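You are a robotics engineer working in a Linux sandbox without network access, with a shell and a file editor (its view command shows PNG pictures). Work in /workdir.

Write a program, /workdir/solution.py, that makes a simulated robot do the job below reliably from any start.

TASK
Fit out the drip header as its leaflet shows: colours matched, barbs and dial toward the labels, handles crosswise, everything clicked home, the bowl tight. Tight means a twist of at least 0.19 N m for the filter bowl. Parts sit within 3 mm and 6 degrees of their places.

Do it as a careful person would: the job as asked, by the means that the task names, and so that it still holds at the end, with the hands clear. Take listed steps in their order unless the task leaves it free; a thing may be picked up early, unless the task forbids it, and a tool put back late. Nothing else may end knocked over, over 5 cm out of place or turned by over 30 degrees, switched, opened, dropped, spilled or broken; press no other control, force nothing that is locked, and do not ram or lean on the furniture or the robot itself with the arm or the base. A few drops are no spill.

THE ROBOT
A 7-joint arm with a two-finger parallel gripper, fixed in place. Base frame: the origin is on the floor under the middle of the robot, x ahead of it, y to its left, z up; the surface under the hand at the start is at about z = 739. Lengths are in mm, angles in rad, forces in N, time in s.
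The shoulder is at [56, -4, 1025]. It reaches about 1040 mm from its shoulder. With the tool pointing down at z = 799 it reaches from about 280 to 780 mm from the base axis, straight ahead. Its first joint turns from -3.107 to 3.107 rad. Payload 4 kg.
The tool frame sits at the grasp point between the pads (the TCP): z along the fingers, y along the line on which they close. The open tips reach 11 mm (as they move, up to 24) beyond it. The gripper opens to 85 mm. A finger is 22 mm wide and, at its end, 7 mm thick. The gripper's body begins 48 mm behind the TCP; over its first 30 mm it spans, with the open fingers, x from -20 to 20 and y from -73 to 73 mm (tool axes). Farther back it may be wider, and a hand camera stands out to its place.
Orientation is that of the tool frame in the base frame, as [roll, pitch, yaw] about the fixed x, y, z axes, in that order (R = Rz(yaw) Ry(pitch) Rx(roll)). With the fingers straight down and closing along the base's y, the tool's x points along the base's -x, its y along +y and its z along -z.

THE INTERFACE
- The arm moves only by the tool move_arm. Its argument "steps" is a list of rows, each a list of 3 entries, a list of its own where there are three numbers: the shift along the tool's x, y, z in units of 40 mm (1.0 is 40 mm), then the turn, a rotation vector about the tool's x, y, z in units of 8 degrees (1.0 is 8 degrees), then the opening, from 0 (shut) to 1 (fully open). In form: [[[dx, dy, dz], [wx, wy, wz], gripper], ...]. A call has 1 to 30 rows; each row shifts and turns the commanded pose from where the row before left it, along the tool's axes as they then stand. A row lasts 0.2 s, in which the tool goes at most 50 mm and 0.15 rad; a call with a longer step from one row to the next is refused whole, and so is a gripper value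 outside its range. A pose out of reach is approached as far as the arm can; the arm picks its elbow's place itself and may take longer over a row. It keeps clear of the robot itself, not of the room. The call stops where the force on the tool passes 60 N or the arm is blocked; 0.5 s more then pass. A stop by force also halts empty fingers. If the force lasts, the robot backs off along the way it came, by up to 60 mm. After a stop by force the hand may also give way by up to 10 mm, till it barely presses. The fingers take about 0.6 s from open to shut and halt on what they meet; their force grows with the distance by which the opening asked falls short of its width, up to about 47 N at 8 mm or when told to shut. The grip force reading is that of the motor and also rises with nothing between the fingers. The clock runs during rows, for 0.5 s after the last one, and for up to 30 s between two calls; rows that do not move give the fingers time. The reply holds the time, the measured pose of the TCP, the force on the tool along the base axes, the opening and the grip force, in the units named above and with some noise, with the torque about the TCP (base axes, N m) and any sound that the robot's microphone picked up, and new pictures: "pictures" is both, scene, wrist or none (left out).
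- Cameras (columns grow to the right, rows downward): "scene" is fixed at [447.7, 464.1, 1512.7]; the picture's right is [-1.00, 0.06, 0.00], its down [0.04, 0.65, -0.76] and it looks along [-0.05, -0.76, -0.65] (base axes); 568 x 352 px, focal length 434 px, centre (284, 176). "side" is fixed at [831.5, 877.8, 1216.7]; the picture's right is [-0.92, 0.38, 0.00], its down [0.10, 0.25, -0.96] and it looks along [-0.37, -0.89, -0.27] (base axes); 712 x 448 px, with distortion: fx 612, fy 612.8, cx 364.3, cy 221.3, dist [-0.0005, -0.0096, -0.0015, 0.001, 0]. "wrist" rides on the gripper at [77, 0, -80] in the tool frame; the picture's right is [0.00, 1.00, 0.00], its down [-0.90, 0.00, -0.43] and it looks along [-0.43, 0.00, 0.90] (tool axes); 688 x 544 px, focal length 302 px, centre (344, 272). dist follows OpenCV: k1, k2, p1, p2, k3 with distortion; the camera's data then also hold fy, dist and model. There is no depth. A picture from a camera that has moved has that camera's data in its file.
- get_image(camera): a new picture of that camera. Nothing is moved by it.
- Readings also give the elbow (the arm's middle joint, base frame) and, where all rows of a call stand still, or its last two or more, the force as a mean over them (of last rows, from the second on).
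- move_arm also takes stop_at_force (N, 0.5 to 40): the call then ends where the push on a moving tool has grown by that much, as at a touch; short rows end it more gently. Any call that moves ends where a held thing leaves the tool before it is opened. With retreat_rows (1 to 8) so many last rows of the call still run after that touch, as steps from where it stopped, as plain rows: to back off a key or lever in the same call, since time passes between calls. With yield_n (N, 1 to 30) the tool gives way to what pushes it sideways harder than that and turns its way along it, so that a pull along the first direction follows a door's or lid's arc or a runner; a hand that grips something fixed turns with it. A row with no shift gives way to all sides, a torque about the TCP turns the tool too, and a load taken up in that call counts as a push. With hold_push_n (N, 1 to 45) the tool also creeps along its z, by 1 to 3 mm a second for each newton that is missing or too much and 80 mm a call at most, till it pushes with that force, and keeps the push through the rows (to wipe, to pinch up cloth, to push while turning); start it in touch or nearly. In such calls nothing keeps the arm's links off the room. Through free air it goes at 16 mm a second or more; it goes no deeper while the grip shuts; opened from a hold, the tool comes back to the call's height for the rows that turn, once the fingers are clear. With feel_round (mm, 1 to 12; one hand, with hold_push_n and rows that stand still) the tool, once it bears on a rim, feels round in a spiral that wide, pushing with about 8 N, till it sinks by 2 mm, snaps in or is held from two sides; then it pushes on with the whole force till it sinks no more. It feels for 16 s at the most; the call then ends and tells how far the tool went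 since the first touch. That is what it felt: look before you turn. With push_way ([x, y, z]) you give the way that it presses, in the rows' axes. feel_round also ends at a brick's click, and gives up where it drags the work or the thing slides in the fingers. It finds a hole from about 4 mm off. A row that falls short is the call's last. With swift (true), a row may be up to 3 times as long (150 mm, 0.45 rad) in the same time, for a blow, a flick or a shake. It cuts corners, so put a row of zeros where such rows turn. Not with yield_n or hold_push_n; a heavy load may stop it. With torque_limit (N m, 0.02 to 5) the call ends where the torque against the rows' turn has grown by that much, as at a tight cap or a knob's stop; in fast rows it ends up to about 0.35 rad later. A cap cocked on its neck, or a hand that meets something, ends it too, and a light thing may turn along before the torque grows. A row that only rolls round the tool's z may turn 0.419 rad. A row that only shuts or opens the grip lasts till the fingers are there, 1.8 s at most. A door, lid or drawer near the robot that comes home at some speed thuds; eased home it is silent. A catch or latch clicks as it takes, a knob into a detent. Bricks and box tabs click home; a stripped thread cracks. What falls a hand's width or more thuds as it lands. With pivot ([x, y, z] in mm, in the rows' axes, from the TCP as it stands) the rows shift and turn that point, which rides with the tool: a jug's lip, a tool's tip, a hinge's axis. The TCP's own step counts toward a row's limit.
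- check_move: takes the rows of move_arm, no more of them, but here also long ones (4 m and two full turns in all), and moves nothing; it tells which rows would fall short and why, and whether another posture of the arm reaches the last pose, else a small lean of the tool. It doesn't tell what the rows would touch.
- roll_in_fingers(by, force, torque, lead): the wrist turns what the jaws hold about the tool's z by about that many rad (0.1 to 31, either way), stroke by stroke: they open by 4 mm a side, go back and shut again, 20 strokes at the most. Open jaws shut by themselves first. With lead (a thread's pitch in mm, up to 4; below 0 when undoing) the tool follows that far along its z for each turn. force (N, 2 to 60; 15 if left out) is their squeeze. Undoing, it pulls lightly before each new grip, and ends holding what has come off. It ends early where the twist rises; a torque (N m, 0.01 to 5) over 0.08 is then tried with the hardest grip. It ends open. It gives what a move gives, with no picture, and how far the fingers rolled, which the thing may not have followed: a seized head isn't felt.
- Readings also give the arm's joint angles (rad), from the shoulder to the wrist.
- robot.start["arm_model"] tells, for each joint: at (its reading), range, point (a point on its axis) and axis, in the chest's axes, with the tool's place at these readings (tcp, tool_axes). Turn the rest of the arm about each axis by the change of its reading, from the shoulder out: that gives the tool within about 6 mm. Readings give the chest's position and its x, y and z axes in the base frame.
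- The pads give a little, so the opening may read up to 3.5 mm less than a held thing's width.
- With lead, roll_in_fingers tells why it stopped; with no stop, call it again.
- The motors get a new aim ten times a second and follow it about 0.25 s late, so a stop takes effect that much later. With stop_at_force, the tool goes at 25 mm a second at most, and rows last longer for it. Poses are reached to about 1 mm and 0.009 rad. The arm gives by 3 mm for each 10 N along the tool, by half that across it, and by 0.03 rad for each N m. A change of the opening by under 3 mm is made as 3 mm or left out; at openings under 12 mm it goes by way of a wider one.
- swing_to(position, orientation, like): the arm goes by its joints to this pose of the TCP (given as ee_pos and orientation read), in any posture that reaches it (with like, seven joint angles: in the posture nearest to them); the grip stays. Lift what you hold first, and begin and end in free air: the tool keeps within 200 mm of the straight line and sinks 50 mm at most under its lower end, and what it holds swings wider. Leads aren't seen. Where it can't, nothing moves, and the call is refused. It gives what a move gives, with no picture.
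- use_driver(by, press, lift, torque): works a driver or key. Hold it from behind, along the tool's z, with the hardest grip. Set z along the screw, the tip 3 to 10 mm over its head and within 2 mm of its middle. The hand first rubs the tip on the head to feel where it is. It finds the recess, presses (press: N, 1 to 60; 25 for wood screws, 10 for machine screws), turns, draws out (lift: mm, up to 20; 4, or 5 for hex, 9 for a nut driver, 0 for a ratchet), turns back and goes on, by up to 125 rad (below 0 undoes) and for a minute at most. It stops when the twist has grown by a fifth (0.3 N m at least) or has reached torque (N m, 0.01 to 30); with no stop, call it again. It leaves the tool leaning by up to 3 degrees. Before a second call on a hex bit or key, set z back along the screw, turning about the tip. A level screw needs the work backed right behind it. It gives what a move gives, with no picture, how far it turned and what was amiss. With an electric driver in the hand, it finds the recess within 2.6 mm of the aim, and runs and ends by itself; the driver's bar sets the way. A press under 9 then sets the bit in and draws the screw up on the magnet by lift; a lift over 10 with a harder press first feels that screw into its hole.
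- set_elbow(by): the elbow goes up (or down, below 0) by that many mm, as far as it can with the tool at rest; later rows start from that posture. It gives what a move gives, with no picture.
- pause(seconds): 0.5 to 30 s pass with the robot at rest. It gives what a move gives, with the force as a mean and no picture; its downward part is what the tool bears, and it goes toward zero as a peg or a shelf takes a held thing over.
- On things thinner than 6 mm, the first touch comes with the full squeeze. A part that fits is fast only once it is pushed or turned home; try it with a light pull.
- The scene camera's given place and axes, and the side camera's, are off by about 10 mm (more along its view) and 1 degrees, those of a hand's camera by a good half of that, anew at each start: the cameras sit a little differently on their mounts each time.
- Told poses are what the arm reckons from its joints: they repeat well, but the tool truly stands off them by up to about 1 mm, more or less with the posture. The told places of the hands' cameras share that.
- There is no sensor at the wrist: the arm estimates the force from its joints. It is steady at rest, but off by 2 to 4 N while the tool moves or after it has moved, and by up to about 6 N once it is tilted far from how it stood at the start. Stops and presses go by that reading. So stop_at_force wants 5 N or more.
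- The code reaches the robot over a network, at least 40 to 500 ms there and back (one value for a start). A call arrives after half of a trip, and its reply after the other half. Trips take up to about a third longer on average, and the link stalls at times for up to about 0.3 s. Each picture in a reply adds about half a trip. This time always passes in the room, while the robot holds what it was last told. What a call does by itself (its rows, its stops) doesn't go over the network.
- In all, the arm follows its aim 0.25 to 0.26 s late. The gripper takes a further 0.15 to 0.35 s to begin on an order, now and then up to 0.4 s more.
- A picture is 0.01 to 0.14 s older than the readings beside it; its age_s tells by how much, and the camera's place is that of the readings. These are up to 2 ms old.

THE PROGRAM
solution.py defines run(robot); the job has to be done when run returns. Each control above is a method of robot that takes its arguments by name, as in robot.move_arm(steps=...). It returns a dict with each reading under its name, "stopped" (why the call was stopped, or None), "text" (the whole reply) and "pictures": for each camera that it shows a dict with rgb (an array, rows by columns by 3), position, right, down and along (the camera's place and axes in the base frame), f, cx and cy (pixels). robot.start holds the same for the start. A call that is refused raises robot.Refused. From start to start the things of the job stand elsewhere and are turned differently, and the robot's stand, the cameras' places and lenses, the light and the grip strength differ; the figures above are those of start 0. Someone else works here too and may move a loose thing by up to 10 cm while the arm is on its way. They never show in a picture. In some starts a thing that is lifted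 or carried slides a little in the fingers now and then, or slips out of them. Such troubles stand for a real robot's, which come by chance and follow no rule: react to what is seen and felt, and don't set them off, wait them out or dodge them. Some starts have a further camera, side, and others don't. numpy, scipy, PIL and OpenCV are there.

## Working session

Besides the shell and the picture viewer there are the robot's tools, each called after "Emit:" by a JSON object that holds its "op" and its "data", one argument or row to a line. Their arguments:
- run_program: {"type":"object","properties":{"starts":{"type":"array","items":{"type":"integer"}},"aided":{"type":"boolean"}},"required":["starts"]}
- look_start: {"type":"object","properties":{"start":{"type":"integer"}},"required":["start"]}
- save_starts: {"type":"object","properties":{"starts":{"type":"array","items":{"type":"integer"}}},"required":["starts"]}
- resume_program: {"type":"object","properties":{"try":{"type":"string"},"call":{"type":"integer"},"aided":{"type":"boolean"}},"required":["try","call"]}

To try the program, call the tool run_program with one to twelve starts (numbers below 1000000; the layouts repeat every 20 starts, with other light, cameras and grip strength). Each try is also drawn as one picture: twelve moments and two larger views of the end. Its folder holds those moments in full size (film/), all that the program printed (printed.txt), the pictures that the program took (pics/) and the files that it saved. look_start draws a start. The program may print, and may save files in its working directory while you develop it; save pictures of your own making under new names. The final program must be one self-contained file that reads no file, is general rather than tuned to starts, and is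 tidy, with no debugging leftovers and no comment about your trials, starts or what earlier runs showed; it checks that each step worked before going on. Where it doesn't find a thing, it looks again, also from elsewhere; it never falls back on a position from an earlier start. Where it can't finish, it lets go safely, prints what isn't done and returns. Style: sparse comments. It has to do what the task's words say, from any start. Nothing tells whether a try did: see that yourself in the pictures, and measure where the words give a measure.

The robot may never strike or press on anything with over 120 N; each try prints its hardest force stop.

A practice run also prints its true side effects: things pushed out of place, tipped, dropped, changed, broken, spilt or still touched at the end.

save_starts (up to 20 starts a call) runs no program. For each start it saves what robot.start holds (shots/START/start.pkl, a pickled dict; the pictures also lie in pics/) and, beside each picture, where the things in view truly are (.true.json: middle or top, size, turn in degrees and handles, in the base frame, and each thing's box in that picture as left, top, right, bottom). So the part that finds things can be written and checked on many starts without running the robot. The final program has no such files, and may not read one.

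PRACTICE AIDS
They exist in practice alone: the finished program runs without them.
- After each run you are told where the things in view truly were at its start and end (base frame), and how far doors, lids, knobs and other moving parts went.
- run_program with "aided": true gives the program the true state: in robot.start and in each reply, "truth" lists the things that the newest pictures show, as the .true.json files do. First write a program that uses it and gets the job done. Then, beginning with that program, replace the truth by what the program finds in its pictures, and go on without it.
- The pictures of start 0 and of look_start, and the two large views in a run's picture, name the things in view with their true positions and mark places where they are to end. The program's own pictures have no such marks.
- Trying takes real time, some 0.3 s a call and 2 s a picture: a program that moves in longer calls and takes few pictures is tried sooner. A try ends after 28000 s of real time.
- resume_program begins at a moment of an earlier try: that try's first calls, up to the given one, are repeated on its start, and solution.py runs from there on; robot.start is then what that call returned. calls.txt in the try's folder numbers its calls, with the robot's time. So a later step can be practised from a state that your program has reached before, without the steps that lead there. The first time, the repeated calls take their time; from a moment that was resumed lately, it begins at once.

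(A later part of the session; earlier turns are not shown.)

```bash
cd /workdir; cat src/00_base.py src/10_arm.py src/12_move.py src/15_solid.py src/16_hand.py src/20_view.py
```

```text
"""Fits out the drip header: cartridges, taps, handles, gauge, spine, disc pack and bowl, in the leaflet's order.

Lengths are in mm and angles in rad. A pose is a 4x4 matrix in the base frame unless it says otherwise.
"""
import collections
import contextlib
import functools
import itertools

import cv2
import numpy as np
from scipy.linalg import block_diag
from scipy.ndimage import maximum_filter
from scipy.spatial import ConvexHull
from scipy.spatial.distance import cdist
from scipy.spatial.transform import Rotation

EX, EY, EZ = np.eye(3)
DEG = np.pi / 180
TABLE = 739.0


class Trouble(Exception):
    """A step did not work."""


class Stuck(Trouble):
    """There is no step left to try."""


def unit(v):
    v = np.asarray(v, float)
    return v / np.maximum(np.linalg.norm(v, axis=-1, keepdims=True), 1e-9)


def rot(vector):
    return cv2.Rodrigues(np.asarray(vector, float))[0]


def rotvec(R):
    return cv2.Rodrigues(np.ascontiguousarray(R))[0][:, 0]


def pose(R=None, t=(0, 0, 0)):
    T = np.eye(4)
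    T[:3, 3] = t
    if R is not None:
        T[:3, :3] = R
    return T


def inv(T):
    return pose(T[:3, :3].T, -T[:3, :3].T @ T[:3, 3])


def apply(T, points):
    return np.asarray(points, float) @ T[:3, :3].T + T[:3, 3]


def shifted(T, by):
    return pose(T[:3, :3], T[:3, 3] + by)


def turn(angle, axis=EZ):
    return pose(rot(angle * np.asarray(axis, float)))


def nudge(six):
    return pose(rot(six[3:]), six[:3])


def between(A, B, share):
    return pose(rot(share * rotvec(B[:3, :3] @ A[:3, :3].T)) @ A[:3, :3], A[:3, 3] + share * (B[:3, 3] - A[:3, 3]))


def wrap(angle, period=2 * np.pi):
    return (angle + period / 2) % period - period / 2


def heading(v):
    return float(np.arctan2(v[1], v[0]))


def level(angle):
    return np.array([np.cos(angle), np.sin(angle), 0.0])


def angle_between(a, b):
    return float(np.arccos(np.clip(unit(a) @ unit(b), -1, 1)))


def frame(z, y, t=(0, 0, 0)):
    """The pose with this z axis whose y axis lies nearest to the one given."""
    z = unit(z)
    x = unit(np.cross(y, z))
    return pose(np.column_stack([x, np.cross(z, x), z]), t)


class Kinematics:
    """The arm's joints: where a posture puts the tool, and the postures that reach a tool pose."""
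    UPPER, FORE, HAND = 420.8, 314.3, 309.5
    SWIVELS = np.linspace(-0.9, 0.9, 7)

    def __init__(self, start):
        model = start['arm_model']
        chest = pose(np.array(start['chest axes']).T, start['chest position'])
        self.rest = np.array(model['at'])
        self.range = np.array(model['range'])
        self.points = apply(chest, model['point'])
        self.axes = unit(np.array(model['axis']) @ chest[:3, :3].T)
        self.tool = chest @ pose(np.array(model['tool_axes']).T, model['tcp'])
        self.shoulder = np.array([*self.points[0, :2], self.points[1, 2]])

    def chain(self, q):
        """The tool's pose and its Jacobian, in metres and rad."""
        T, points, axes = np.eye(4), [], []
        for point, axis, change in zip(self.points, self.axes, q - self.rest):
            points.append(apply(T, point))
            axes.append(T[:3, :3] @ axis)
            R = rot(axis * change)
            T = T @ pose(R, point - R @ point)
        T = T @ self.tool
        return T, np.hstack([np.cross(axes, T[:3, 3] - points) / 1000, axes]).T

    def forward(self, q):
        return self.chain(q)[0]

    def track(self, q, goal):
        """The posture that a straight move from this one ends in, or None where it can't be made."""
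        for _ in range(40):
            T, J = self.chain(q)
            error = np.concatenate([(goal[:3, 3] - T[:3, 3]) / 1000, rotvec(goal[:3, :3] @ T[:3, :3].T)])
            if np.abs(error).max() < 3e-4:
                return q if q[3] > 0.14 else None
            step = J.T @ np.linalg.solve(J @ J.T + 1e-6 * np.eye(6), error)
            q = q + step * min(1, 0.15 / np.abs(step).max())
            if (q < self.range[:, 0]).any() or (q > self.range[:, 1]).any():
                return None
        return None

    def postures(self, poses):
        """For each pose, rough joint angles at each swivel of the elbow and either way of the wrist, and their strain."""
        line = poses[:, None, :3, 3] - self.HAND * poses[:, None, :3, 2] - self.shoulder
        reach = np.linalg.norm(line, axis=-1, keepdims=True)
        along, span = line / reach, reach.clip(120, self.UPPER + self.FORE - 0.1)
        up = unit(EZ - along * along[..., 2:])
        a = (self.UPPER ** 2 - self.FORE ** 2 + span ** 2) / (2 * span)
        out = np.cos(self.SWIVELS)[:, None] * up + np.sin(self.SWIVELS)[:, None] * np.cross(along, up)
        upper = (a * along + np.sqrt(self.UPPER ** 2 - a ** 2) * out) / self.UPPER
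        ahead = np.where((upper * along)[..., :2].sum(-1) < 0, -1, 1)
        q1, q2 = np.arctan2(ahead * upper[..., 1], ahead * upper[..., 0]), ahead * np.arccos(upper[..., 2].clip(-1, 1))
        R = self._zy(q1, q2)
        fore = np.einsum('...ji,...j->...i', R, unit(line - self.UPPER * upper))
        q3, q4 = -np.arctan2(fore[..., 1], fore[..., 0]), np.arccos(fore[..., 2].clip(-1, 1))
        M = (R @ self._zy(-q3, q4)).swapaxes(-1, -2) @ (poses[:, None, :3, :3] * [-1, -1, 1])
        q5, q7 = -np.arctan2(M[..., 1, 2], M[..., 0, 2]), -np.arctan2(M[..., 2, 1], -M[..., 2, 0])
        q6 = np.arccos(M[..., 2, 2].clip(-1, 1))
        q = np.concatenate([np.stack([q1, q2, q3, q4, q5, q6, q7], -1),
                            np.stack([q1, q2, q3, q4, wrap(q5 + np.pi), -q6, wrap(q7 + np.pi)], -1)], 1)
        margin = np.minimum(q - self.range[:, 0], self.range[:, 1] - q).min(-1)
        reach, singular = reach[..., 0], np.exp(-(q[..., 5] / 0.3) ** 2) * np.sin(q[..., 4]) ** 2
        strain = (0.5 * np.tile(self.SWIVELS, 2) ** 2 + 0.05 * (q[..., 4] ** 2 + q[..., 2] ** 2) + 0.02 * q[..., 6] ** 2
                  + 12 * np.maximum(0.35 - margin, 0) ** 2 + np.maximum(reach - 710, 0) / 15 + 2 * singular)
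        return q, np.where((margin > 0.04) & (reach < self.UPPER + self.FORE - 2), strain, np.inf)

    def easiest(self, *poses):
        """The least strained posture for the first pose from which straight moves reach the others, or None."""
        q, strain = self.postures(np.array(poses))
        worst = strain.max(0)
        for k in np.argsort(worst)[:np.isfinite(worst).sum()]:
            joints = self.track(q[0, k], poses[0])
            if joints is not None and all(self.track(joints, T) is not None for T in poses[1:]):
                return joints
        return None

    @staticmethod
    def _zy(a, b):
        ca, sa, cb, sb = np.cos(a), np.sin(a), np.cos(b), np.sin(b)
        return np.stack([ca * cb, -sa, ca * sb, sa * cb, ca, sa * sb, -sb, 0 * a, cb], -1).reshape(*a.shape, 3, 3)


class Arm:
    """Sends moves to the robot and keeps its newest readings."""

    def __init__(self, robot):
        self.robot, self.model = robot, Kinematics(robot.start)
        self.opening, self.clicked = 1.0, False
        self.note(robot.start)

    def note(self, reply):
        self.tool = pose(Rotation.from_euler('xyz', reply['orientation']).as_matrix(), reply['ee_pos'])
        self.joints, self.gap = np.array(reply['joint angles']), reply['finger_gap']
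        self.force, self.torque = np.array(reply['wrist_force']), np.array(reply['ft_torque'])
        self.stopped, self.text = reply.get('stopped'), reply.get('text', '')
        self.clicked |= any(line.startswith('heard') and ('snap' in line or 'click' in line) for line in self.text.splitlines())

    def call(self, name, **arguments):
        try:
            self.note(getattr(self.robot, name)(**arguments))
        except self.robot.Refused as refusal:
            raise Trouble(f'the robot refused a move: {refusal}') from refusal

    def follow(self, poses, **options):
        """Goes through these poses, one row each; False if the move was cut short."""
        steps = [inv(a) @ b for a, b in zip([self.tool, *poses], poses)]
        if max(np.linalg.norm(rotvec(T[:3, :3])) for T in steps) > 0.145:
            return self.follow([T for a, b in zip([self.tool, *poses], poses) for T in (between(a, b, 0.5), b)], **options)
        rows = [[(T[:3, 3] / 40).tolist(), (rotvec(T[:3, :3]) / (8 * DEG)).tolist(), self.opening] for T in steps]
        for first in range(0, len(rows), 30):
            self.call('move_arm', steps=rows[first:first + 30], pictures='none', **options)
            if self.stopped:
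                return False
        return True

    def line(self, goal, stride=25.0, **options):
        step = inv(self.tool) @ goal
        count = int(max(np.linalg.norm(step[:3, 3]) / stride, np.linalg.norm(rotvec(step[:3, :3])) / 0.1)) + 1
        return self.follow([between(self.tool, goal, (k + 1) / count) for k in range(count)], **options)

    def rise(self, height, stride=25.0):
        return self.line(shifted(self.tool, height * EZ), stride)

    def settle(self, goal, within=0.5):
        """Takes up what the joints' friction left of a move."""
        for _ in range(3):
            error = inv(self.tool) @ goal
            if np.linalg.norm(error[:3, 3]) < within and np.linalg.norm(rotvec(error[:3, :3])) < 0.012:
                break
            self.line(goal)

    def rest(self, rows=1, **options):
        return self.follow([self.tool] * rows, **options)

    def set_gap(self, gap):
        self.opening = float(np.clip(gap / 85, 0, 1))
        self.rest()

    def swing(self, joints):
        T = self.model.forward(joints)
        self.call('swing_to', position=T[:3, 3].tolist(), like=joints.tolist(),
                  orientation=Rotation.from_matrix(T[:3, :3]).as_euler('xyz').tolist())
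        return not self.stopped


class Solid:
    """A convex piece of one colour, kept as its corners and its face planes."""

    def __init__(self, corners, colour, planes=None):
        self.corners, self.colour = np.asarray(corners, float), colour
        self.planes = np.unique(ConvexHull(self.corners).equations.round(5), axis=0) if planes is None else planes
        self.middle = (self.corners.max(0) + self.corners.min(0)) / 2
        self.radius = np.linalg.norm(self.corners - self.middle, axis=1).max()

    def at(self, T):
        return Solid(apply(T, self.corners), self.colour, self.planes @ inv(T))

    def distance(self, points):
        """Never more than the true distance; below zero inside."""
        return (points @ self.planes[:, :3].T + self.planes[:, 3]).max(-1)

    def may_hide(self, points, origin):
        return (np.vstack([points, origin]) @ self.planes[:, :3].T + self.planes[:, 3]).min(0).max() < -2

    def crossing(self, origin, points):
        """Where rays from the origin enter, in units of the way to each point; infinite for a miss."""
        slope = (points - origin) @ self.planes[:, :3].T
        height = self.planes[:, :3] @ origin + self.planes[:, 3]
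        t = -height / np.where(np.abs(slope) < 1e-9, 1e-9, slope)
        enter, leave = np.where(slope < 0, t, 0).max(1), np.where(slope >= 0, t, np.inf).min(1)
        return np.where(enter < leave, enter, np.inf)


def box(x, y, z, colour):
    return Solid(list(itertools.product(x, y, z)), colour)


def lathe(profile, colour, sides=24, phase=0.0):
    """The solid swept by (radius, height) pairs round the z axis."""
    angles = phase + np.arange(sides) * 2 * np.pi / sides
    return Solid([(r * np.cos(a), r * np.sin(a), z) for r, z in profile for a in angles], colour)


def rod(radius, low, high, colour, sides=24, phase=0.0):
    return lathe([(radius, low), (radius, high)], colour, sides, phase)


def placed(solids, T):
    return [solid.at(T) for solid in solids]


def middle_of(solids):
    return max(solids, key=lambda solid: solid.radius).middle


BODY = np.array([(0, y, -66, 20) for y in (-22, 0, 22)] + [(0, y, -88, 30) for y in (-16, 16)]
                + [(0, 0, z, 41) for z in (-112, -140, -170)] + [(0, 0, z, 50) for z in (-205, -245, -285, -310)]
                + [(80, y, -95, 23) for y in (-10, 10)] + [(55, 0, -110, 20), (-42, 0, -92, 19), (-42, 0, -108, 19)]
                + [(x, y, -148, 20) for x in (45, 63) for y in (-30, 0, 30)], float)
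PALM = box((-32, 32), (-38, 38), (-90, -58), 'black')


def fingertip(gap):
    """How far the tips reach beyond the TCP."""
    return np.sqrt(56.7 ** 2 - (gap / 2 - 5.5) ** 2) - 32


def finger_shapes(gap):
    """The side view (y, z) of a finger and of its links, each with its half width."""
    y, z = gap / 2, fingertip(gap)
    pad = [(y, z), (y + 7, z), (y + 13, z - 6), (y + 13, z - 38), (y, z - 38)]
    links = [(y + 1, z - 43), (y + 13, z - 38), (y + 31, z - 44), (63 + gap / 10, -56 - gap / 4), (7, -77)]
    return (np.array(pad), 11), (np.array(links), 19)


@functools.cache
def finger_solids(gap):
    return [Solid([(x, side * y, z) for x in (-half, half) for y, z in shape], 'black')
            for shape, half in finger_shapes(gap) for side in (-1, 1)]


@functools.cache
def hand_balls(gap):
    """Balls (x, y, z, radius) that cover the hand; the fingers are covered by bare points."""
    points = []
    for shape, half in finger_shapes(gap):
        for a, b in zip(shape, np.roll(shape, -1, 0)):
            edge = np.linspace(a, b, int(np.linalg.norm(b - a) / (0.65 * half)) + 1, endpoint=False)
            points += [(x, side * y, z, 0) for y, z in edge for x in np.linspace(-half, half, 4) for side in (-1, 1)]
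    return np.vstack([points, BODY])


def balls_round(solids):
    return np.array([(*corner, 0) for solid in solids for corner in solid.corners[::1 + len(solid.corners) // 32]]
                    + [(*solid.middle, -solid.distance(solid.middle)) for solid in solids])


def clearance(T, balls, solids, enough=30.0):
    """The least distance from balls that ride on this pose to any of the solids."""
    centres, least = apply(T, balls[:, :3]), enough
    if not solids:
        return least
    middles, radii = np.array([s.middle for s in solids]), np.array([s.radius for s in solids])
    near = cdist(middles, centres) - balls[:, 3] - radii[:, None]
    for k in np.flatnonzero(near.min(1) < enough):
        close = near[k] < least
        if close.any():
            least = min(least, (solids[k].distance(centres[close]) - balls[close, 3]).min())
    return least


MOUNT = pose(np.array([[0, -0.9021, -0.4314], [1, 0, 0], [0, -0.4314, 0.9021]]), (77.0, 0.0, -79.7))
COLOURS = ('red', 'green', 'yellow', 'blue')
# Weights on white-balanced RGB that are high on a material and low on what lies round it.
CONTRAST = {'red': (1, -0.5, -0.5), 'green': (-1, 1.5, -0.5), 'yellow': (0.3, 0.7, -1), 'blue': (-0.5, -0.5, 1),
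            'orange': (1.2, -0.4, -0.8), 'wood': (2, -0.5, -1.5), 'black': (-0.45, -0.33, -0.2),
            'white': (0.2, 0.33, 0.45), 'pale': (0.2, 0.33, 0.45), 'grey': (-2.6, -0.3, 2.6)}
# Materials that can't be told apart where they meet. Pale is white that may lie in shade.
KIN = collections.defaultdict(tuple, {a: pair for pair in (('black', 'grey'), ('white', 'pale'), ('wood', 'orange')) for a in pair})


def alike(a, b):
    return a == b or a in KIN[b]


def fill(canvas, pixels, value):
    if len(pixels):
        cv2.fillConvexPoly(canvas, cv2.convexHull(np.rint(pixels.clip(-20000, 20000) * 8).astype(np.int32)), value, shift=3)


class View:
    """One picture of the hand camera, white-balanced on the table top."""

    def __init__(self, picture, gap, eye, scene=None):
        told = pose(np.column_stack([picture['right'], picture['down'], picture['along']]), picture['position'])
        self.tool = told @ inv(MOUNT)
        self.gap, self.f, self.centre = gap, picture['f'], np.array([picture['cx'], picture['cy']]) - 0.5
        self.raw = picture['rgb']
        self.size = np.array(self.raw.shape[1::-1])
        self.set_eye(eye)
        self.balance(scene)

    def set_eye(self, eye):
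        self.eye = eye
        self.camera = self.tool @ eye
        self.origin = self.camera[:3, 3]
        self.fingers = placed([*finger_solids(round(self.gap)), PALM], self.tool)
        self.hand = self.paint(self.fingers, 3)

    def balance(self, scene):
        """Divides the picture by a smooth one of the bare table."""
        logs = np.log(cv2.resize(self.raw, None, fx=1 / 8, fy=1 / 8, interpolation=cv2.INTER_AREA) + 0.5)
        v, u = np.meshgrid(*(np.linspace(-1, 1, n) for n in logs.shape[:2]), indexing='ij')
        terms = np.stack([1 + 0 * u, u, v, u * u, u * v, v * v], -1)
        pixels = (np.stack([u, v], -1) + 1) / 2 * (self.size - 8) + 4
        free = ~self.read(self.hand, pixels)
        if scene:
            bare = scene.on_table(self.on_level(pixels, TABLE)) & ~self.read(self.paint(scene.solids(), 4), pixels)
            free &= bare | ((free & bare).sum() < 30)
        base = np.log(scene.white) if scene and scene.white is not None else np.median(logs[free & (scene is not None or v < 0.3)], 0)
        weights = np.zeros((6, 3))
        for tint, light in ((0.06, 0.6), (0.045, 0.5), (0.03, 0.4), (0.025, 0.3)):
            off = logs - base - terms @ weights
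            plain = free & (np.abs(off - off.mean(-1, keepdims=True)).max(-1) < tint) & (np.abs(off.mean(-1)) < light)
            A = terms[plain]
            weights = np.linalg.solve(A.T @ A + np.diag([3, 15, 15, 40, 40, 40]), A.T @ (logs[plain] - base))
        field = np.exp(base + terms @ weights).astype(np.float32)
        self.white, self.masks = np.median(field[free], 0), {}
        self.image = cv2.GaussianBlur(self.raw / cv2.resize(field, tuple(self.size)), (0, 0), 0.6)

    def project(self, points, camera=None):
        camera = self.camera if camera is None else camera
        local = (np.asarray(points, float) - camera[:3, 3]) @ camera[:3, :3]
        return local[..., :2] / np.maximum(local[..., 2:], 5.0) * self.f + self.centre

    def on_level(self, pixels, z):
        flat = (np.asarray(pixels, float) - self.centre) / self.f
        rays = flat @ self.camera[:3, :2].T + self.camera[:3, 2]
        return self.origin + rays * ((z - self.origin[2]) / np.minimum(rays[..., 2:], -0.02))

    def inside(self, pixels, border=3):
        return ((pixels >= border) & (pixels < self.size - 1 - border)).all(-1)

    def read(self, image, pixels):
        at = np.clip(np.rint(pixels), 0, self.size - 1).astype(int)
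        return image[at[..., 1], at[..., 0]]

    def cast(self, solid):
        """Pixels whose hull is the picture of a solid, also of one that reaches behind the camera."""
        corners, depth = solid.corners, (solid.corners - self.origin) @ self.camera[:3, 2] - 15
        ahead = depth > 0
        if not ahead.all():
            share = (depth[ahead, None] / (depth[ahead, None] - depth[~ahead]))[..., None]
            corners = np.vstack([corners[ahead], *(corners[ahead, None] * (1 - share) + corners[~ahead] * share)])
        return self.project(corners)

    def paint(self, solids, grow=0):
        """The pixels that these solids cover."""
        canvas = np.zeros(self.raw.shape[:2], np.uint8)
        for solid in solids:
            fill(canvas, self.cast(solid), 1)
        return cv2.dilate(canvas, np.ones((2 * grow + 1,) * 2)) > 0

    def mask(self, colour, loose=False):
        """Where a material plainly shows; if loose, where it may lie in glare or shade."""
        if not self.masks:
            hue, sat, value = cv2.split(cv2.cvtColor(cv2.GaussianBlur(self.image, (0, 0), 0.6), cv2.COLOR_RGB2HSV))
            vivid, cold = sat * value > 0.09, (hue > 185) & (hue < 260)
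            red, green, yellow = (hue > 340) | (hue < 10), (hue > 105) & (hue < 175), (hue > 37) & (hue < 62)
            brown = (hue >= 10) & (hue <= 37)
            grey = cold & (sat > 0.06) & (sat <= 0.47) & (value < 1.3)
            black = (sat <= 0.47) & ((cold & (sat > 0.06) & (value < 0.85)) | (value < 0.27))
            white = (sat < 0.3) & ((cold & (sat > 0.045) & (value > 0.95)) | ((value > 1.3) & (cold | (sat < 0.06))))
            dull = grey | black | ((sat < 0.12) & (value < 0.7))
            masks = {'red': (red & (sat > 0.42) & vivid, red & (sat > 0.2)),
                     'green': (green & (sat > 0.25) & (sat * value > 0.06), (hue > 90) & (hue < 190) & (sat > 0.1)),
                     'yellow': (yellow & (sat > 0.46) & vivid, (hue > 30) & (hue < 66) & (sat > 0.27)),
                     'blue': (cold & (sat > 0.47) & vivid, cold & (sat > 0.25)),
                     'orange': ((hue > 5) & (hue < 32) & (sat > 0.6) & vivid, (red | brown) & (sat > 0.3)),
                     'wood': (brown & (sat > 0.2) & (sat * value < 0.5), (red | (hue < 25)) & (sat > 0.07)),
                     'grey': (grey, dull), 'black': (black, dull),
                     'white': (white, (sat < 0.12) & cold), 'pale': (white, (sat < 0.22) | grey)}
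            self.masks = {name: sure.view(np.uint8) + (sure | maybe | (value < 0.4)) for name, (sure, maybe) in masks.items()}
        return self.masks[colour] > 1 - loose

    def blobs(self, mask, least):
        """The pixels of each connected patch of at least this many."""
        count, labels, stats, _ = cv2.connectedComponentsWithStats(mask.astype(np.uint8), connectivity=8)
        found = []
        for k in np.flatnonzero(stats[1:count, 4] >= least) + 1:
            x, y, w, h = stats[k, :4]
            found.append(np.argwhere(labels[y:y + h, x:x + w] == k)[:, ::-1] + [x, y])
        return found

    def edges(self, pixels, normals, colour, reach):
        """Where the colour ends along each outward normal, and how sharply."""
        steps = np.arange(-reach - 2, reach + 2.1, 0.5)
        along = normals[:, ::-1] * [1, -1]
        spots = (pixels[:, None] + normals[:, None] * steps[:, None]).astype(np.float32)
        profile = sum(cv2.remap(self.image, spots + (k * along[:, None]).astype(np.float32), None, cv2.INTER_LINEAR,
                                borderMode=cv2.BORDER_REPLICATE) for k in (-1.2, 0, 1.2)) @ CONTRAST[colour] / 3
        drop = (profile[:, :-6] + profile[:, 1:-5] + profile[:, 2:-4]
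                - profile[:, 4:-2] - profile[:, 5:-1] - profile[:, 6:]) / 3
        steps = steps[3:-3]
        peak = np.zeros_like(drop, bool)
        peak[:, 1:-1] = (drop[:, 1:-1] >= drop[:, :-2]) & (drop[:, 1:-1] > drop[:, 2:])
        best = np.argmax(np.where(peak, drop * np.exp(-0.7 * (steps / reach) ** 2), -1), 1).clip(1, len(steps) - 2)
        rows = np.arange(len(best))
        before, top, after = (drop[rows, best + k] for k in (-1, 0, 1))
        fine = 0.25 * (after - before) / np.maximum(2 * top - before - after, 1e-6)
        return pixels + normals * (steps[best] + fine.clip(-0.5, 0.5))[:, None], np.where(peak[rows, best], top, 0)


def solve(residuals, x, doubt, scale):
    """A robust Gauss-Newton step for unknowns whose prior about zero has this covariance; returns the new one too."""
    probe, prior = np.minimum(np.sqrt(np.diag(doubt)), 1.0) * 1e-3, np.linalg.inv(doubt)
    r, trust = residuals(x)
    J = np.column_stack([(residuals(x + step)[0] - r) / h for step, h in zip(np.diag(probe), probe)])
    change = np.zeros_like(x)
    for _ in range(4):
        weight = trust / (1 + ((r + J @ change) / scale) ** 2) ** 2
        H = J.T @ (J * weight[:, None]) + prior
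        change = -np.linalg.solve(H, J.T @ (weight * r) + prior @ x)
    return x + change, np.linalg.inv(H)


def spread(*deviations):
    return np.diag(np.square(deviations))
```

```bash
cd /workdir; cat src/25_fit.py src/30_header.py src/35_parts.py
```

```text
def outline(view, solids, others=(), spacing=3.0):
    """Points on the visible outline of some solids, with their outward normals in the picture and their colours."""
    points, normals, owners = [], [], []
    for k, solid in enumerate(solids):
        flat = view.project(solid.corners)
        ring = cv2.convexHull(flat.astype(np.float32), returnPoints=False)[:, 0]
        sides = flat[np.roll(ring, -1)] - flat[ring]
        lengths = np.maximum(np.linalg.norm(sides, axis=1), 1e-6)
        ends = np.cumsum(lengths)
        count = int(np.clip(ends[-1] / spacing, 10, 70))
        way = (np.arange(count) + 0.5) * ends[-1] / count
        side = np.searchsorted(ends, way)
        a, b = solid.corners[ring[side]], solid.corners[np.roll(ring, -1)[side]]
        share = 1 - (ends[side] - way) / lengths[side]
        share = share / np.linalg.norm(b - view.origin, axis=1) / (
            share / np.linalg.norm(b - view.origin, axis=1) + (1 - share) / np.linalg.norm(a - view.origin, axis=1))
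        points.append(a + (b - a) * share[:, None])
        normals.append(sides[side, ::-1] * [1, -1] / lengths[side, None])
        owners.append(np.full(count, k))
    points, normals, owners = np.vstack(points), np.vstack(normals), np.concatenate(owners)
    colours = np.array([solid.colour for solid in solids])[owners]
    depth = (points - view.origin) @ view.camera[:3, 2]
    beyond = points + normals @ view.camera[:3, :2].T * (2.5 * depth / view.f)[:, None]
    seen = view.inside(view.project(points), 5) & (depth > 30)
    own = np.ones(len(points), bool)
    for k, solid in enumerate(solids):
        hit = np.where(owners == k, np.inf, solid.crossing(view.origin, beyond))
        plain = np.isin(colours, (solid.colour, *KIN[solid.colour], 'black', 'grey'))
        own &= ~((hit < 1 - 1 / depth) | (np.isfinite(hit) & plain))
        own &= (owners == k) | (solid.crossing(view.origin, points) > 1 - 1 / depth)
    rays = unit(points - view.origin)
    for solid in others:
        to_solid = solid.middle - view.origin
        if (np.linalg.norm(np.cross(rays, to_solid), axis=1) < solid.radius + 5).any():
            hit = np.minimum(solid.crossing(view.origin, beyond), solid.crossing(view.origin, points))
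            seen &= ~((hit < 1) | (np.isfinite(hit) & np.isin(colours, (solid.colour, *KIN[solid.colour]))))
    keep = own & seen
    return points[keep], normals[keep], colours[keep], keep.sum() / max(own.sum(), 1)


def find_outline(view, points, normals, colours, reach):
    pixels = view.project(points)
    found, strength = pixels.copy(), np.zeros(len(pixels))
    for colour in set(colours):
        mine = colours == colour
        found[mine], strength[mine] = view.edges(pixels[mine], normals[mine], colour, reach)
    return found, np.clip(strength / 0.12 - 0.3, 0, 1)


def refine(sights, solids, T, doubt, reaches=(5, 3, 2)):
    """Moves solids from this pose onto their outline in each (view, other solids).

    The doubt is the covariance of a shift and a turn about their middle, in the base axes; the new one is returned.
    """
    pivot = pose(t=apply(T, middle_of(solids)))
    base, x = inv(pivot) @ T, np.zeros(7)
    prior = block_diag(doubt, 0.5 ** 2)  # the last unknown is the blur's share in the outline, in pixels
    for reach in reaches:
        now, data = pivot @ nudge(x[:6]), []
        for view, others in sights:
            points, normals, colours, _ = outline(view, placed(solids, now @ base), others)
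            if len(points):
                data.append((view, apply(inv(now), points), normals, *find_outline(view, points, normals, colours, reach)))
        if not data:
            break

        def residuals(x):
            moved = pivot @ nudge(x[:6])
            gaps = [((view.project(apply(moved, local)) - found) * normals).sum(1) + x[6]
                    for view, local, normals, found, _ in data]
            return np.concatenate(gaps), np.concatenate([trust for *_, trust in data]) * min(1.0, 3 / reach)

        x, doubt = solve(residuals, x, prior, max(0.5 * reach, 1.0))
    return pivot @ nudge(x[:6]) @ base, doubt[:6, :6]


def agreement(view, solids, others=()):
    """How well the picture shows these solids (0 to 1), and the share of their outline that is in sight."""
    points, normals, colours, share = outline(view, solids, others, 2.0)
    if len(points) < 6:
        return 0.0, 0.0
    pixels = view.project(points)
    found, trust = find_outline(view, points, normals, colours, 3)
    slack = np.clip(0.8 * view.f / np.linalg.norm(points - view.origin, axis=1), 1.3, 2.2)
    sharp = trust * np.exp(-0.5 * (np.linalg.norm(found - pixels, axis=1) / slack) ** 2)
    filled = np.zeros(len(points))
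    for colour in set(colours):
        mine = colours == colour
        filled[mine] = np.max([view.read(view.mask(colour, loose=True), pixels[mine] - k * normals[mine]) for k in (2, 3.5)], 0)
    return float(np.mean(sharp * (0.25 + 0.75 * filled))), share


def brightness(view, T, patch, percentile, others):
    """The brightness of a patch of a thing at this pose, or None where it can't be seen."""
    points, normals = apply(T, patch[0]), patch[1] @ T[:3, :3].T
    seen = ((unit(view.origin - points) * normals).sum(1) > 0.4) & view.inside(view.project(points))
    for solid in others:
        if seen.any() and np.linalg.norm(np.cross(unit(points[0] - view.origin), solid.middle - view.origin)) < solid.radius + 60:
            seen &= solid.crossing(view.origin, points) > 1
    if seen.mean() < 0.12:
        return None
    return np.percentile(view.read(view.image, view.project(points[seen])).mean(1), percentile) + 0.01


def right_way_round(view, thing, T, others):
    """Whether the thing is dark where it should be, from -1 to 1; 0 where that can't be seen."""
    for shading in thing.shadings_at(T):
        dark, light = (brightness(view, T, patch, shading.percentile, others) for patch in shading[:2])
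        if dark and light:
            return np.tanh((np.log(light / dark) - shading.ratio) / 0.12)
    return 0.0


# The header's frame lies on the table under the filter head: x along the pipe to the outlets, y away from the labels.
BOARD_TOP = 15.0
GAUGE_X = 68.0
OUTLET_X = (132.0, 196.0, 260.0, 324.0)
LABELS = [(x, -60.0, 28.0, 13.0) for x in OUTLET_X] + [(0.0, -60.0, 28.0, 10.0)]
ALONG_PIPE = pose(t=(0, 0, 35)) @ turn(np.pi / 2, EY)
HEADER = [box((-63, 362), (-76.5, 41.5), (0, BOARD_TOP), 'wood'),
          rod(18.5, -63, -42, 'blue', 12).at(ALONG_PIPE), rod(18.5, -42, 362, 'black', 12).at(ALONG_PIPE),
          rod(26, BOARD_TOP, 59, 'black', 16), rod(22, 59, 70, 'black', 16),
          rod(11, 50, 71, 'yellow', 12).at(pose(t=(GAUGE_X, 0, 0)))]
HEADER += [rod(radius, 40, top, 'black', 12).at(pose(t=(x, 0, 0))) for x in OUTLET_X for radius, top in ((18, 59), (12, 73))]
HEADER += [box((x - 5, x + 5), (-22, 22), (BOARD_TOP, 46), 'grey') for x in (42, 164, 292)]


def label_points(label, inset, count=5):
    x, y, half_x, half_y = label
    grid = np.array(list(itertools.product(np.linspace(-1, 1, count), (-1, 0, 1))))
    return np.column_stack([grid * [half_x - inset, half_y - inset] + [x, y], np.full(len(grid), BOARD_TOP)])


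def spot_header(view):
    """A rough pose of the header and the colours of its labels, or None."""
    patches = []
    for colour in COLOURS:
        closed = cv2.morphologyEx(view.mask(colour).astype(np.uint8), cv2.MORPH_CLOSE, np.ones((3, 3)))
        for pixels in view.blobs(closed, 60):
            flat = view.on_level(pixels, TABLE + BOARD_TOP)
            if 35 < max(cv2.minAreaRect(flat[:, :2].astype(np.float32))[1]) < 75:
                patches.append(flat.mean(0))
    inner = np.array([label_points(label, 3) for label in LABELS])
    wood = label_points((150, -35, 180, 6), 0, 15)
    best = (0.0, None, None)
    for a, b in itertools.permutations(patches, 2):
        span = np.linalg.norm(b - a)
        for i, j in itertools.combinations(range(4), 2):
            if abs(span / (OUTLET_X[j] - OUTLET_X[i]) - 1) > 0.12:
                continue
            T = turn(heading(b - a))
            T[:3, 3] = (a + b) / 2 - apply(T, [(OUTLET_X[i] + OUTLET_X[j]) / 2, LABELS[0][1], BOARD_TOP])
            pixels = view.project(apply(T, inner))
            shares = np.array([view.read(view.mask(c), pixels[:4]).mean(1) for c in COLOURS])
            order = [COLOURS[k] for k in shares.argmax(0)]
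            score = shares.max(0).sum() + view.read(view.mask('wood'), view.project(apply(T, wood))).mean()
            score += view.read(view.mask('white'), pixels[4]).mean()
            if len(set(order)) == 4 and shares.max(0).min() > 0.2 and score > best[0]:
                best = (score, T, order)
    return best[1:] if best[0] > 2.8 else None


def header_marks(colours):
    """Edges that tell where the header is: (points, tangents, colour), with the colour on the tangent's left."""
    marks = []
    for (x, y, half_x, half_y), colour in zip(LABELS, [*colours, 'white']):
        corners = np.array([(x + i * half_x, y + j * half_y, BOARD_TOP) for i, j in ((-1, -1), (1, -1), (1, 1), (-1, 1))])
        sides = np.roll(corners, -1, 0) - corners
        shares = np.linspace(0.15, 0.85, 6)[:, None, None]
        marks.append(((corners + shares * sides).reshape(-1, 3), np.tile(unit(sides), (6, 1)), colour))
    ring = np.array([level(a) for a in np.arange(20) * np.pi / 10])
    for x, z, radius in [(x, 73, 7.3) for x in OUTLET_X] + [(0, 70, 7.8), (GAUGE_X, 71, 5.3)]:
        marks.append((ring * radius + [x, 0, z], np.cross(EZ, ring), 'black'))
    return marks


def find_marks(view, header, marks, reach):
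    rows = []
    for spots, tangents, colour in marks:
        pixels = view.project(apply(header, spots))
        normals = unit(view.project(apply(header, spots + tangents)) - pixels)[:, ::-1] * [-1, 1]
        found, strength = view.edges(pixels, normals, colour, reach)
        seen = view.inside(pixels) & ~view.read(view.hand, pixels) & (colour != 'black' or reach < 5)
        rows.append((spots, found, normals, seen * (strength > 0.08) * 2.0))
    return [np.concatenate(column) for column in zip(*rows)]


def fit_marks(views, edges, header, scale):
    """The header's pose and the camera's place on the hand that explain these edges, and the share that they do."""
    def unpack(x):
        return shifted(header, (TABLE - header[2, 3]) * EZ) @ nudge([*x[:3], 0, 0, x[3]]), MOUNT @ nudge(x[4:])

    def residuals(x):
        where, eye = unpack(x)
        gaps = [((view.project(apply(where, spots), view.tool @ eye) - found) * normals).sum(1)
                for view, (spots, found, normals, _) in zip(views, edges)]
        return np.concatenate(gaps), np.concatenate([trust for *_, trust in edges])

    x = np.zeros(10)
    for wide in (30, 5, scale):
        x, _ = solve(residuals, x, spread(20, 20, 0.2, 0.05, 6, 6, 12, 0.015, 0.015, 0.015), wide)
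    gaps, trust = residuals(x)
    where, eye = unpack(x)
    for view in views:
        view.set_eye(eye)
    return where, eye, np.mean(np.abs(gaps[trust > 0]) < 1)


def calibrate(views, colours):
    """The header's pose, the camera's true place on the hand, and how well they fit; None without enough views."""
    marks, used, edges = header_marks(colours), [], []
    for view in views:
        spotted = spot_header(view)
        if spotted and spotted[1] == colours:
            header = spotted[0]
            for reach in (8, 5, 3):
                found = find_marks(view, header, marks, reach)
                header, _, share = fit_marks([view], [found], header, reach / 3)
            if share > 0.7:
                used.append(view)
                edges.append(found)
    if len(used) < 3:
        return None
    header = fit_marks(used, edges, header, 1.0)[0]
    return fit_marks(used, [find_marks(view, header, marks, 2.5) for view in used], header, 0.7)


SIDEWAYS = turn(np.pi / 2, EX)
DIAL = pose(t=(0, 0, 47.5)) @ SIDEWAYS
# The lead in score that a thing's known pose has over any other that a single view suggests.
GLIMPSED, EXPECTED, STUDIED = 0.0, 0.08, 0.3
# A grip line runs through a part between these two points; the pads close on it, along one of its ways or any way.
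GripLine = collections.namedtuple('GripLine', 'start end width ways cost', defaults=(None, 0))
# Two patches of a thing that tell which way round it is: the percentile of brightness to compare, and its least log ratio.
Shading = collections.namedtuple('Shading', 'dark light percentile ratio')


def band(radius, low, high):
    """Points on a band round the z axis, and their normals."""
    normals = np.array([level(a) for a in np.arange(0, 2 * np.pi, 0.06)])
    return radius * normals + np.resize(np.linspace(low, high, 4), len(normals))[:, None] * EZ, normals


def underside(xs, ys):
    return np.array(list(itertools.product(xs, ys, [0]))), -EZ


def dial_patch(side):
    """Points on the gauge's dial (1), rim (0) or back (-1), and their normals."""
    points, normals = (band(11, 11 * side, 11 * side)[0], side * EZ) if side else band(22.5, -5, 5)
    return apply(DIAL, points), normals @ DIAL[:3, :3].T


class Thing:
    """A thing's frame has its origin at the foot and z up its axis. It rests at one of its (tilt, spin) in degrees."""
    rests = [(0, 0)]
    turns = 0  # how many turns about its axis look alike; 0 for a round thing
    least = 0.45  # the score from which it counts as found
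    shadings, trust = [], 0.05  # the weight of a view that shows them

    def __init__(self, colour):
        self.colour, self.body = colour, self.build(colour)
        self.middle = middle_of(self.body)
        self.corners = np.vstack([solid.corners for solid in self.body])
        self.radius = np.linalg.norm(self.corners - self.middle, axis=1).max()
        self.balls = balls_round(self.body)
        self.last, self.mirages = None, []  # where its middle was last seen, and where it only seemed to be
        self.misses = []  # the tool's poses that failed to lift it
        self.put(None, GLIMPSED)

    def put(self, T, lead=None):
        self.pose, self.solids = T, [] if T is None else placed(self.body, T)
        self.lead = self.lead if lead is None else lead
        if T is not None:
            self.last = apply(T, self.middle)

    @contextlib.contextmanager
    def taken_away(self):
        T = self.pose
        self.put(None)
        yield
        self.put(T)

    def on_spot(self, T, spot):
        """This pose, shifted so that the middle is over a spot and the lowest corner on it."""
        return shifted(T, spot - [*apply(T, self.middle)[:2], apply(T, self.corners)[:, 2].min()])

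    def resting(self, rest, yaw, spot):
        return self.on_spot(turn(yaw) @ turn(rest[0] * DEG, EX) @ turn(rest[1] * DEG), spot)

    def settled(self, T):
        """This pose, tipped over to the nearest rest."""
        count, up = self.turns or 180, T[2, :3]
        ups = [(turn(tilt * DEG, EX) @ turn(spin * DEG + 2 * np.pi * k / count))[2, :3]
               for tilt, spin in self.rests for k in range(count)]
        nearest = max(ups, key=lambda other: other @ up)
        return T @ turn(angle_between(nearest, up), unit(np.cross(nearest, up)))

    def flipped(self, T):
        return T @ pose(t=self.corners[:, 2].max() * EZ) @ turn(np.pi, EX)

    def shadings_at(self, T):
        return self.shadings

    def attitudes(self):
        """Poses that are turned every which way."""
        spins = np.arange(8 // self.turns if self.turns else 1) * np.pi / 4
        return [turn(yaw) @ turn(tilt, EX) @ turn(spin) for tilt in np.arange(9) * np.pi / 8 for spin in spins
                for yaw in np.linspace(0, 2 * np.pi, int(15 * np.sin(tilt)) + 1, endpoint=False)]

    def yaws(self, rest):
        count = 24 if rest[0] % 180 else 24 // self.turns if self.turns else 1
        return np.arange(count) * np.pi / 12

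    def apart(self, A, B):
        """How far two poses of it differ, at its ends and, unless it is round, at its sides."""
        ends = np.array([(0, 0, 0), (0, 0, self.corners[:, 2].max()), (self.turns and 20, 0, 0)])
        return min(np.linalg.norm(apply(A @ turn(2 * np.pi * k / max(self.turns, 1)), ends) - apply(B, ends), axis=1).max()
                   for k in range(max(self.turns, 1)))

    def __str__(self):
        return f'{self.colour} {self.name}' if self.colour in COLOURS else self.name


class LongRack(Thing):
    name, turns = 'long rack', 2

    @staticmethod
    def build(colour):
        return [box((-94, 94), (-22, 22), (0, 19), colour)]


class ShortRack(Thing):
    name, turns = 'short rack', 2

    @staticmethod
    def build(colour):
        return [box((-65, 65), (-22, 22), (0, 19), colour)]


class Part(Thing):
    """Fitted, a part is turned as the header's frame is, with its foot at x and the height of its seat.

    On the way down its foot passes the top of what it goes over, and then the rim of the fit.
    """
    stands, clicks = True, True
    pushes, presses = (20, 30), (30, 38, 45)  # the forces that may drive it home, in the grip and with the fingertips
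    drag, feel = 0, 11  # the friction of the fit, and the push with which to feel for it
    depths = (5, 5)  # how far under the rim its foot counts as in, before and after feeling
    slant, press_gap, stem = 15 * DEG, 0, 0
    lays = [(90, 0)]  # how it may be laid down on its side
    sides = ()  # from where across the header to check how it is turned
    flats, end_face = 24, 0  # the sides on which pads may close, and the radius of ends that it can be taken by

    def __init__(self, colour, x):
        super().__init__(colour)
        self.x, self.home, self.fitted = x, False, False
        self.moves, self.stalls = 0, 0  # how often it has been set down, and set right in its seat


class Cartridge(Part):
    name, height, over, rim, seat = 'cartridge', 32, 73, 73, 58.5
    clicks, pushes, presses, drag, end_face = False, (18,), (15,), 8, 7
    rests = [(0, 0), (90, 0)]
    grips = [GripLine((0, 0, 2), (0, 0, 30), 14)]

    @staticmethod
    def build(colour):
        return [lathe([(5.5, 0), (7, 2), (7, 30), (5.5, 32)], colour, 16)]


class Tap(Part):
    name, height, over, rim, seat, turns, flats = 'tap', 61, 91, 73, 59, 1, 12
    press_gap, stem, sides = 14, 9, (0,)
    rests = [(0, 0)] + [(90, spin) for spin in (74, -74, 110, -110, 145, -145, 180)]
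    lays = [(90, spin) for spin in (180, 74, -74)]
    grips = [GripLine((0, 0, 1), (0, 0, 33), 34)]

    @staticmethod
    def build(colour):
        return [rod(17.2, 0, 34, colour, 12, np.pi / 12), rod(16, 34, 52, 'black'),
                box((-3.5, 3.5), (-3.5, 3.5), (52, 61), 'yellow'),
                rod(4.5, 15, 38, 'black', 12).at(pose(t=(0, 0, 43)) @ SIDEWAYS)]


class Handle(Part):
    name, height, over, rim, seat, turns = 'handle', 17, 120, 120, 111, 2
    rests, sides = [(0, 0), (90, 11), (90, -11), (180, 0)], (0,)
    shadings = [Shading(underside((-1.5, 0, 1.5), (-1.5, 0, 1.5)), underside((-13, -9, 9, 13), (-1.5, 1.5)), 50, 0.2)]
    grips = [GripLine((0, 0, 0), (0, 0, 17), 16, [EY]), GripLine((0, 0, 0), (0, 0, 17), 40, [EX], 1)]

    @staticmethod
    def build(colour):
        plan = [(i * x, j * y) for x, y in ((20, 4.1), (1, 7.8)) for i in (-1, 1) for j in (-1, 1)]
        return [Solid([(x, y, z) for x, y in plan for z in (0, 17)], colour)]


class Gauge(Part):
    name, height, over, rim, seat, turns = 'gauge', 70, 71, 71, 57.5, 1
    stands, pushes, feel = False, (20, 30, 40), 8
    rests = [(90, 0), (90, 180)] + [(tilt, spin) for tilt in (68, 100, 130, 165) for spin in (90, -90)]
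    lays, sides = [(90, 0), (68, 90), (68, -90)], (0, -130)
    shadings, trust = [Shading(dial_patch(0), dial_patch(1), 50, 0.45), Shading(dial_patch(-1), dial_patch(0), 50, -0.45)], 0.3
    grips = [GripLine((0, 0, 30), (0, 0, 66), 22, [EY]),
             GripLine((0, -11, 47.5), (0, 11, 47.5), 45, [rot(k * 25 * DEG * EY) @ EX for k in range(-2, 3)], 1)]

    @staticmethod
    def build(colour):
        return [rod(22.5, -11, 11, colour, 32).at(DIAL), rod(20, 11, 11.2, 'white').at(DIAL),
                rod(8.7, 15.5, 26, 'yellow', 6), rod(5, 0, 15.5, 'yellow', 12)]

    def flipped(self, T):
        return T @ turn(np.pi)

    def shadings_at(self, T):
        """A back that faces the light is brighter than the rim, as the dial is."""
        return self.shadings if abs(T[2, 1]) < 0.5 else []


class Spine(Part):
    name, height, over, rim, seat = 'spine', 92, 70, 70, 58
    least, slant = 0.3, 25 * DEG
    rests = [(0, 0), (90, 0)]
    shadings = [Shading(band(7.5, 23, 28), band(7.5, 13.5, 18), 12, 0.2)]
    grips = [GripLine((0, 0, 4), (0, 0, 88), 15)]

    @staticmethod
    def build(colour):
        return [lathe([(7.5, 0), (7.5, 87), (5, 91.9)], 'pale', 16), rod(5, 91.9, 92, colour, 16)]


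class Pack(Part):
    name, height, over, rim, seat = 'disc pack', 64, 150, 150, 70
    clicks, pushes, presses, press_gap, end_face = False, (12,), (15,), 22, 14
    rests = [(0, 0), (90, 0)]
    grips = [GripLine((0, 0, 1), (0, 0, 63), 36)]

    @staticmethod
    def build(colour):
        return [rod(18, 0, 64, colour)]


class Bowl(Part):
    name, height, over, rim, seat = 'bowl', 107, 150, 70, 59
    clicks, pushes, presses, depths = False, (), (15,), (1.3, -4)
    rests = [(0, 0), (92, 0)]
    shadings = [Shading(band(28, 10, 24), band(25, 80, 95), 50, 0.0)]
    grips = [GripLine((0, 0, 30), (0, 0, 98), 50)]

    @staticmethod
    def build(colour):
        return [rod(28, 0, 28, colour), lathe([(25, 28), (25, 98), (22, 103.6), (8, 107)], colour)]


def job_parts(colours):
    """All parts in the leaflet's order, for outlets whose labels have these colours."""
    return ([kind(colour, x) for kind in (Cartridge, Tap, Handle) for colour, x in zip(colours, OUTLET_X)]
            + [Gauge('black', GAUGE_X), Spine('white', 0), Pack('orange', 0), Bowl('grey', 0)])
```

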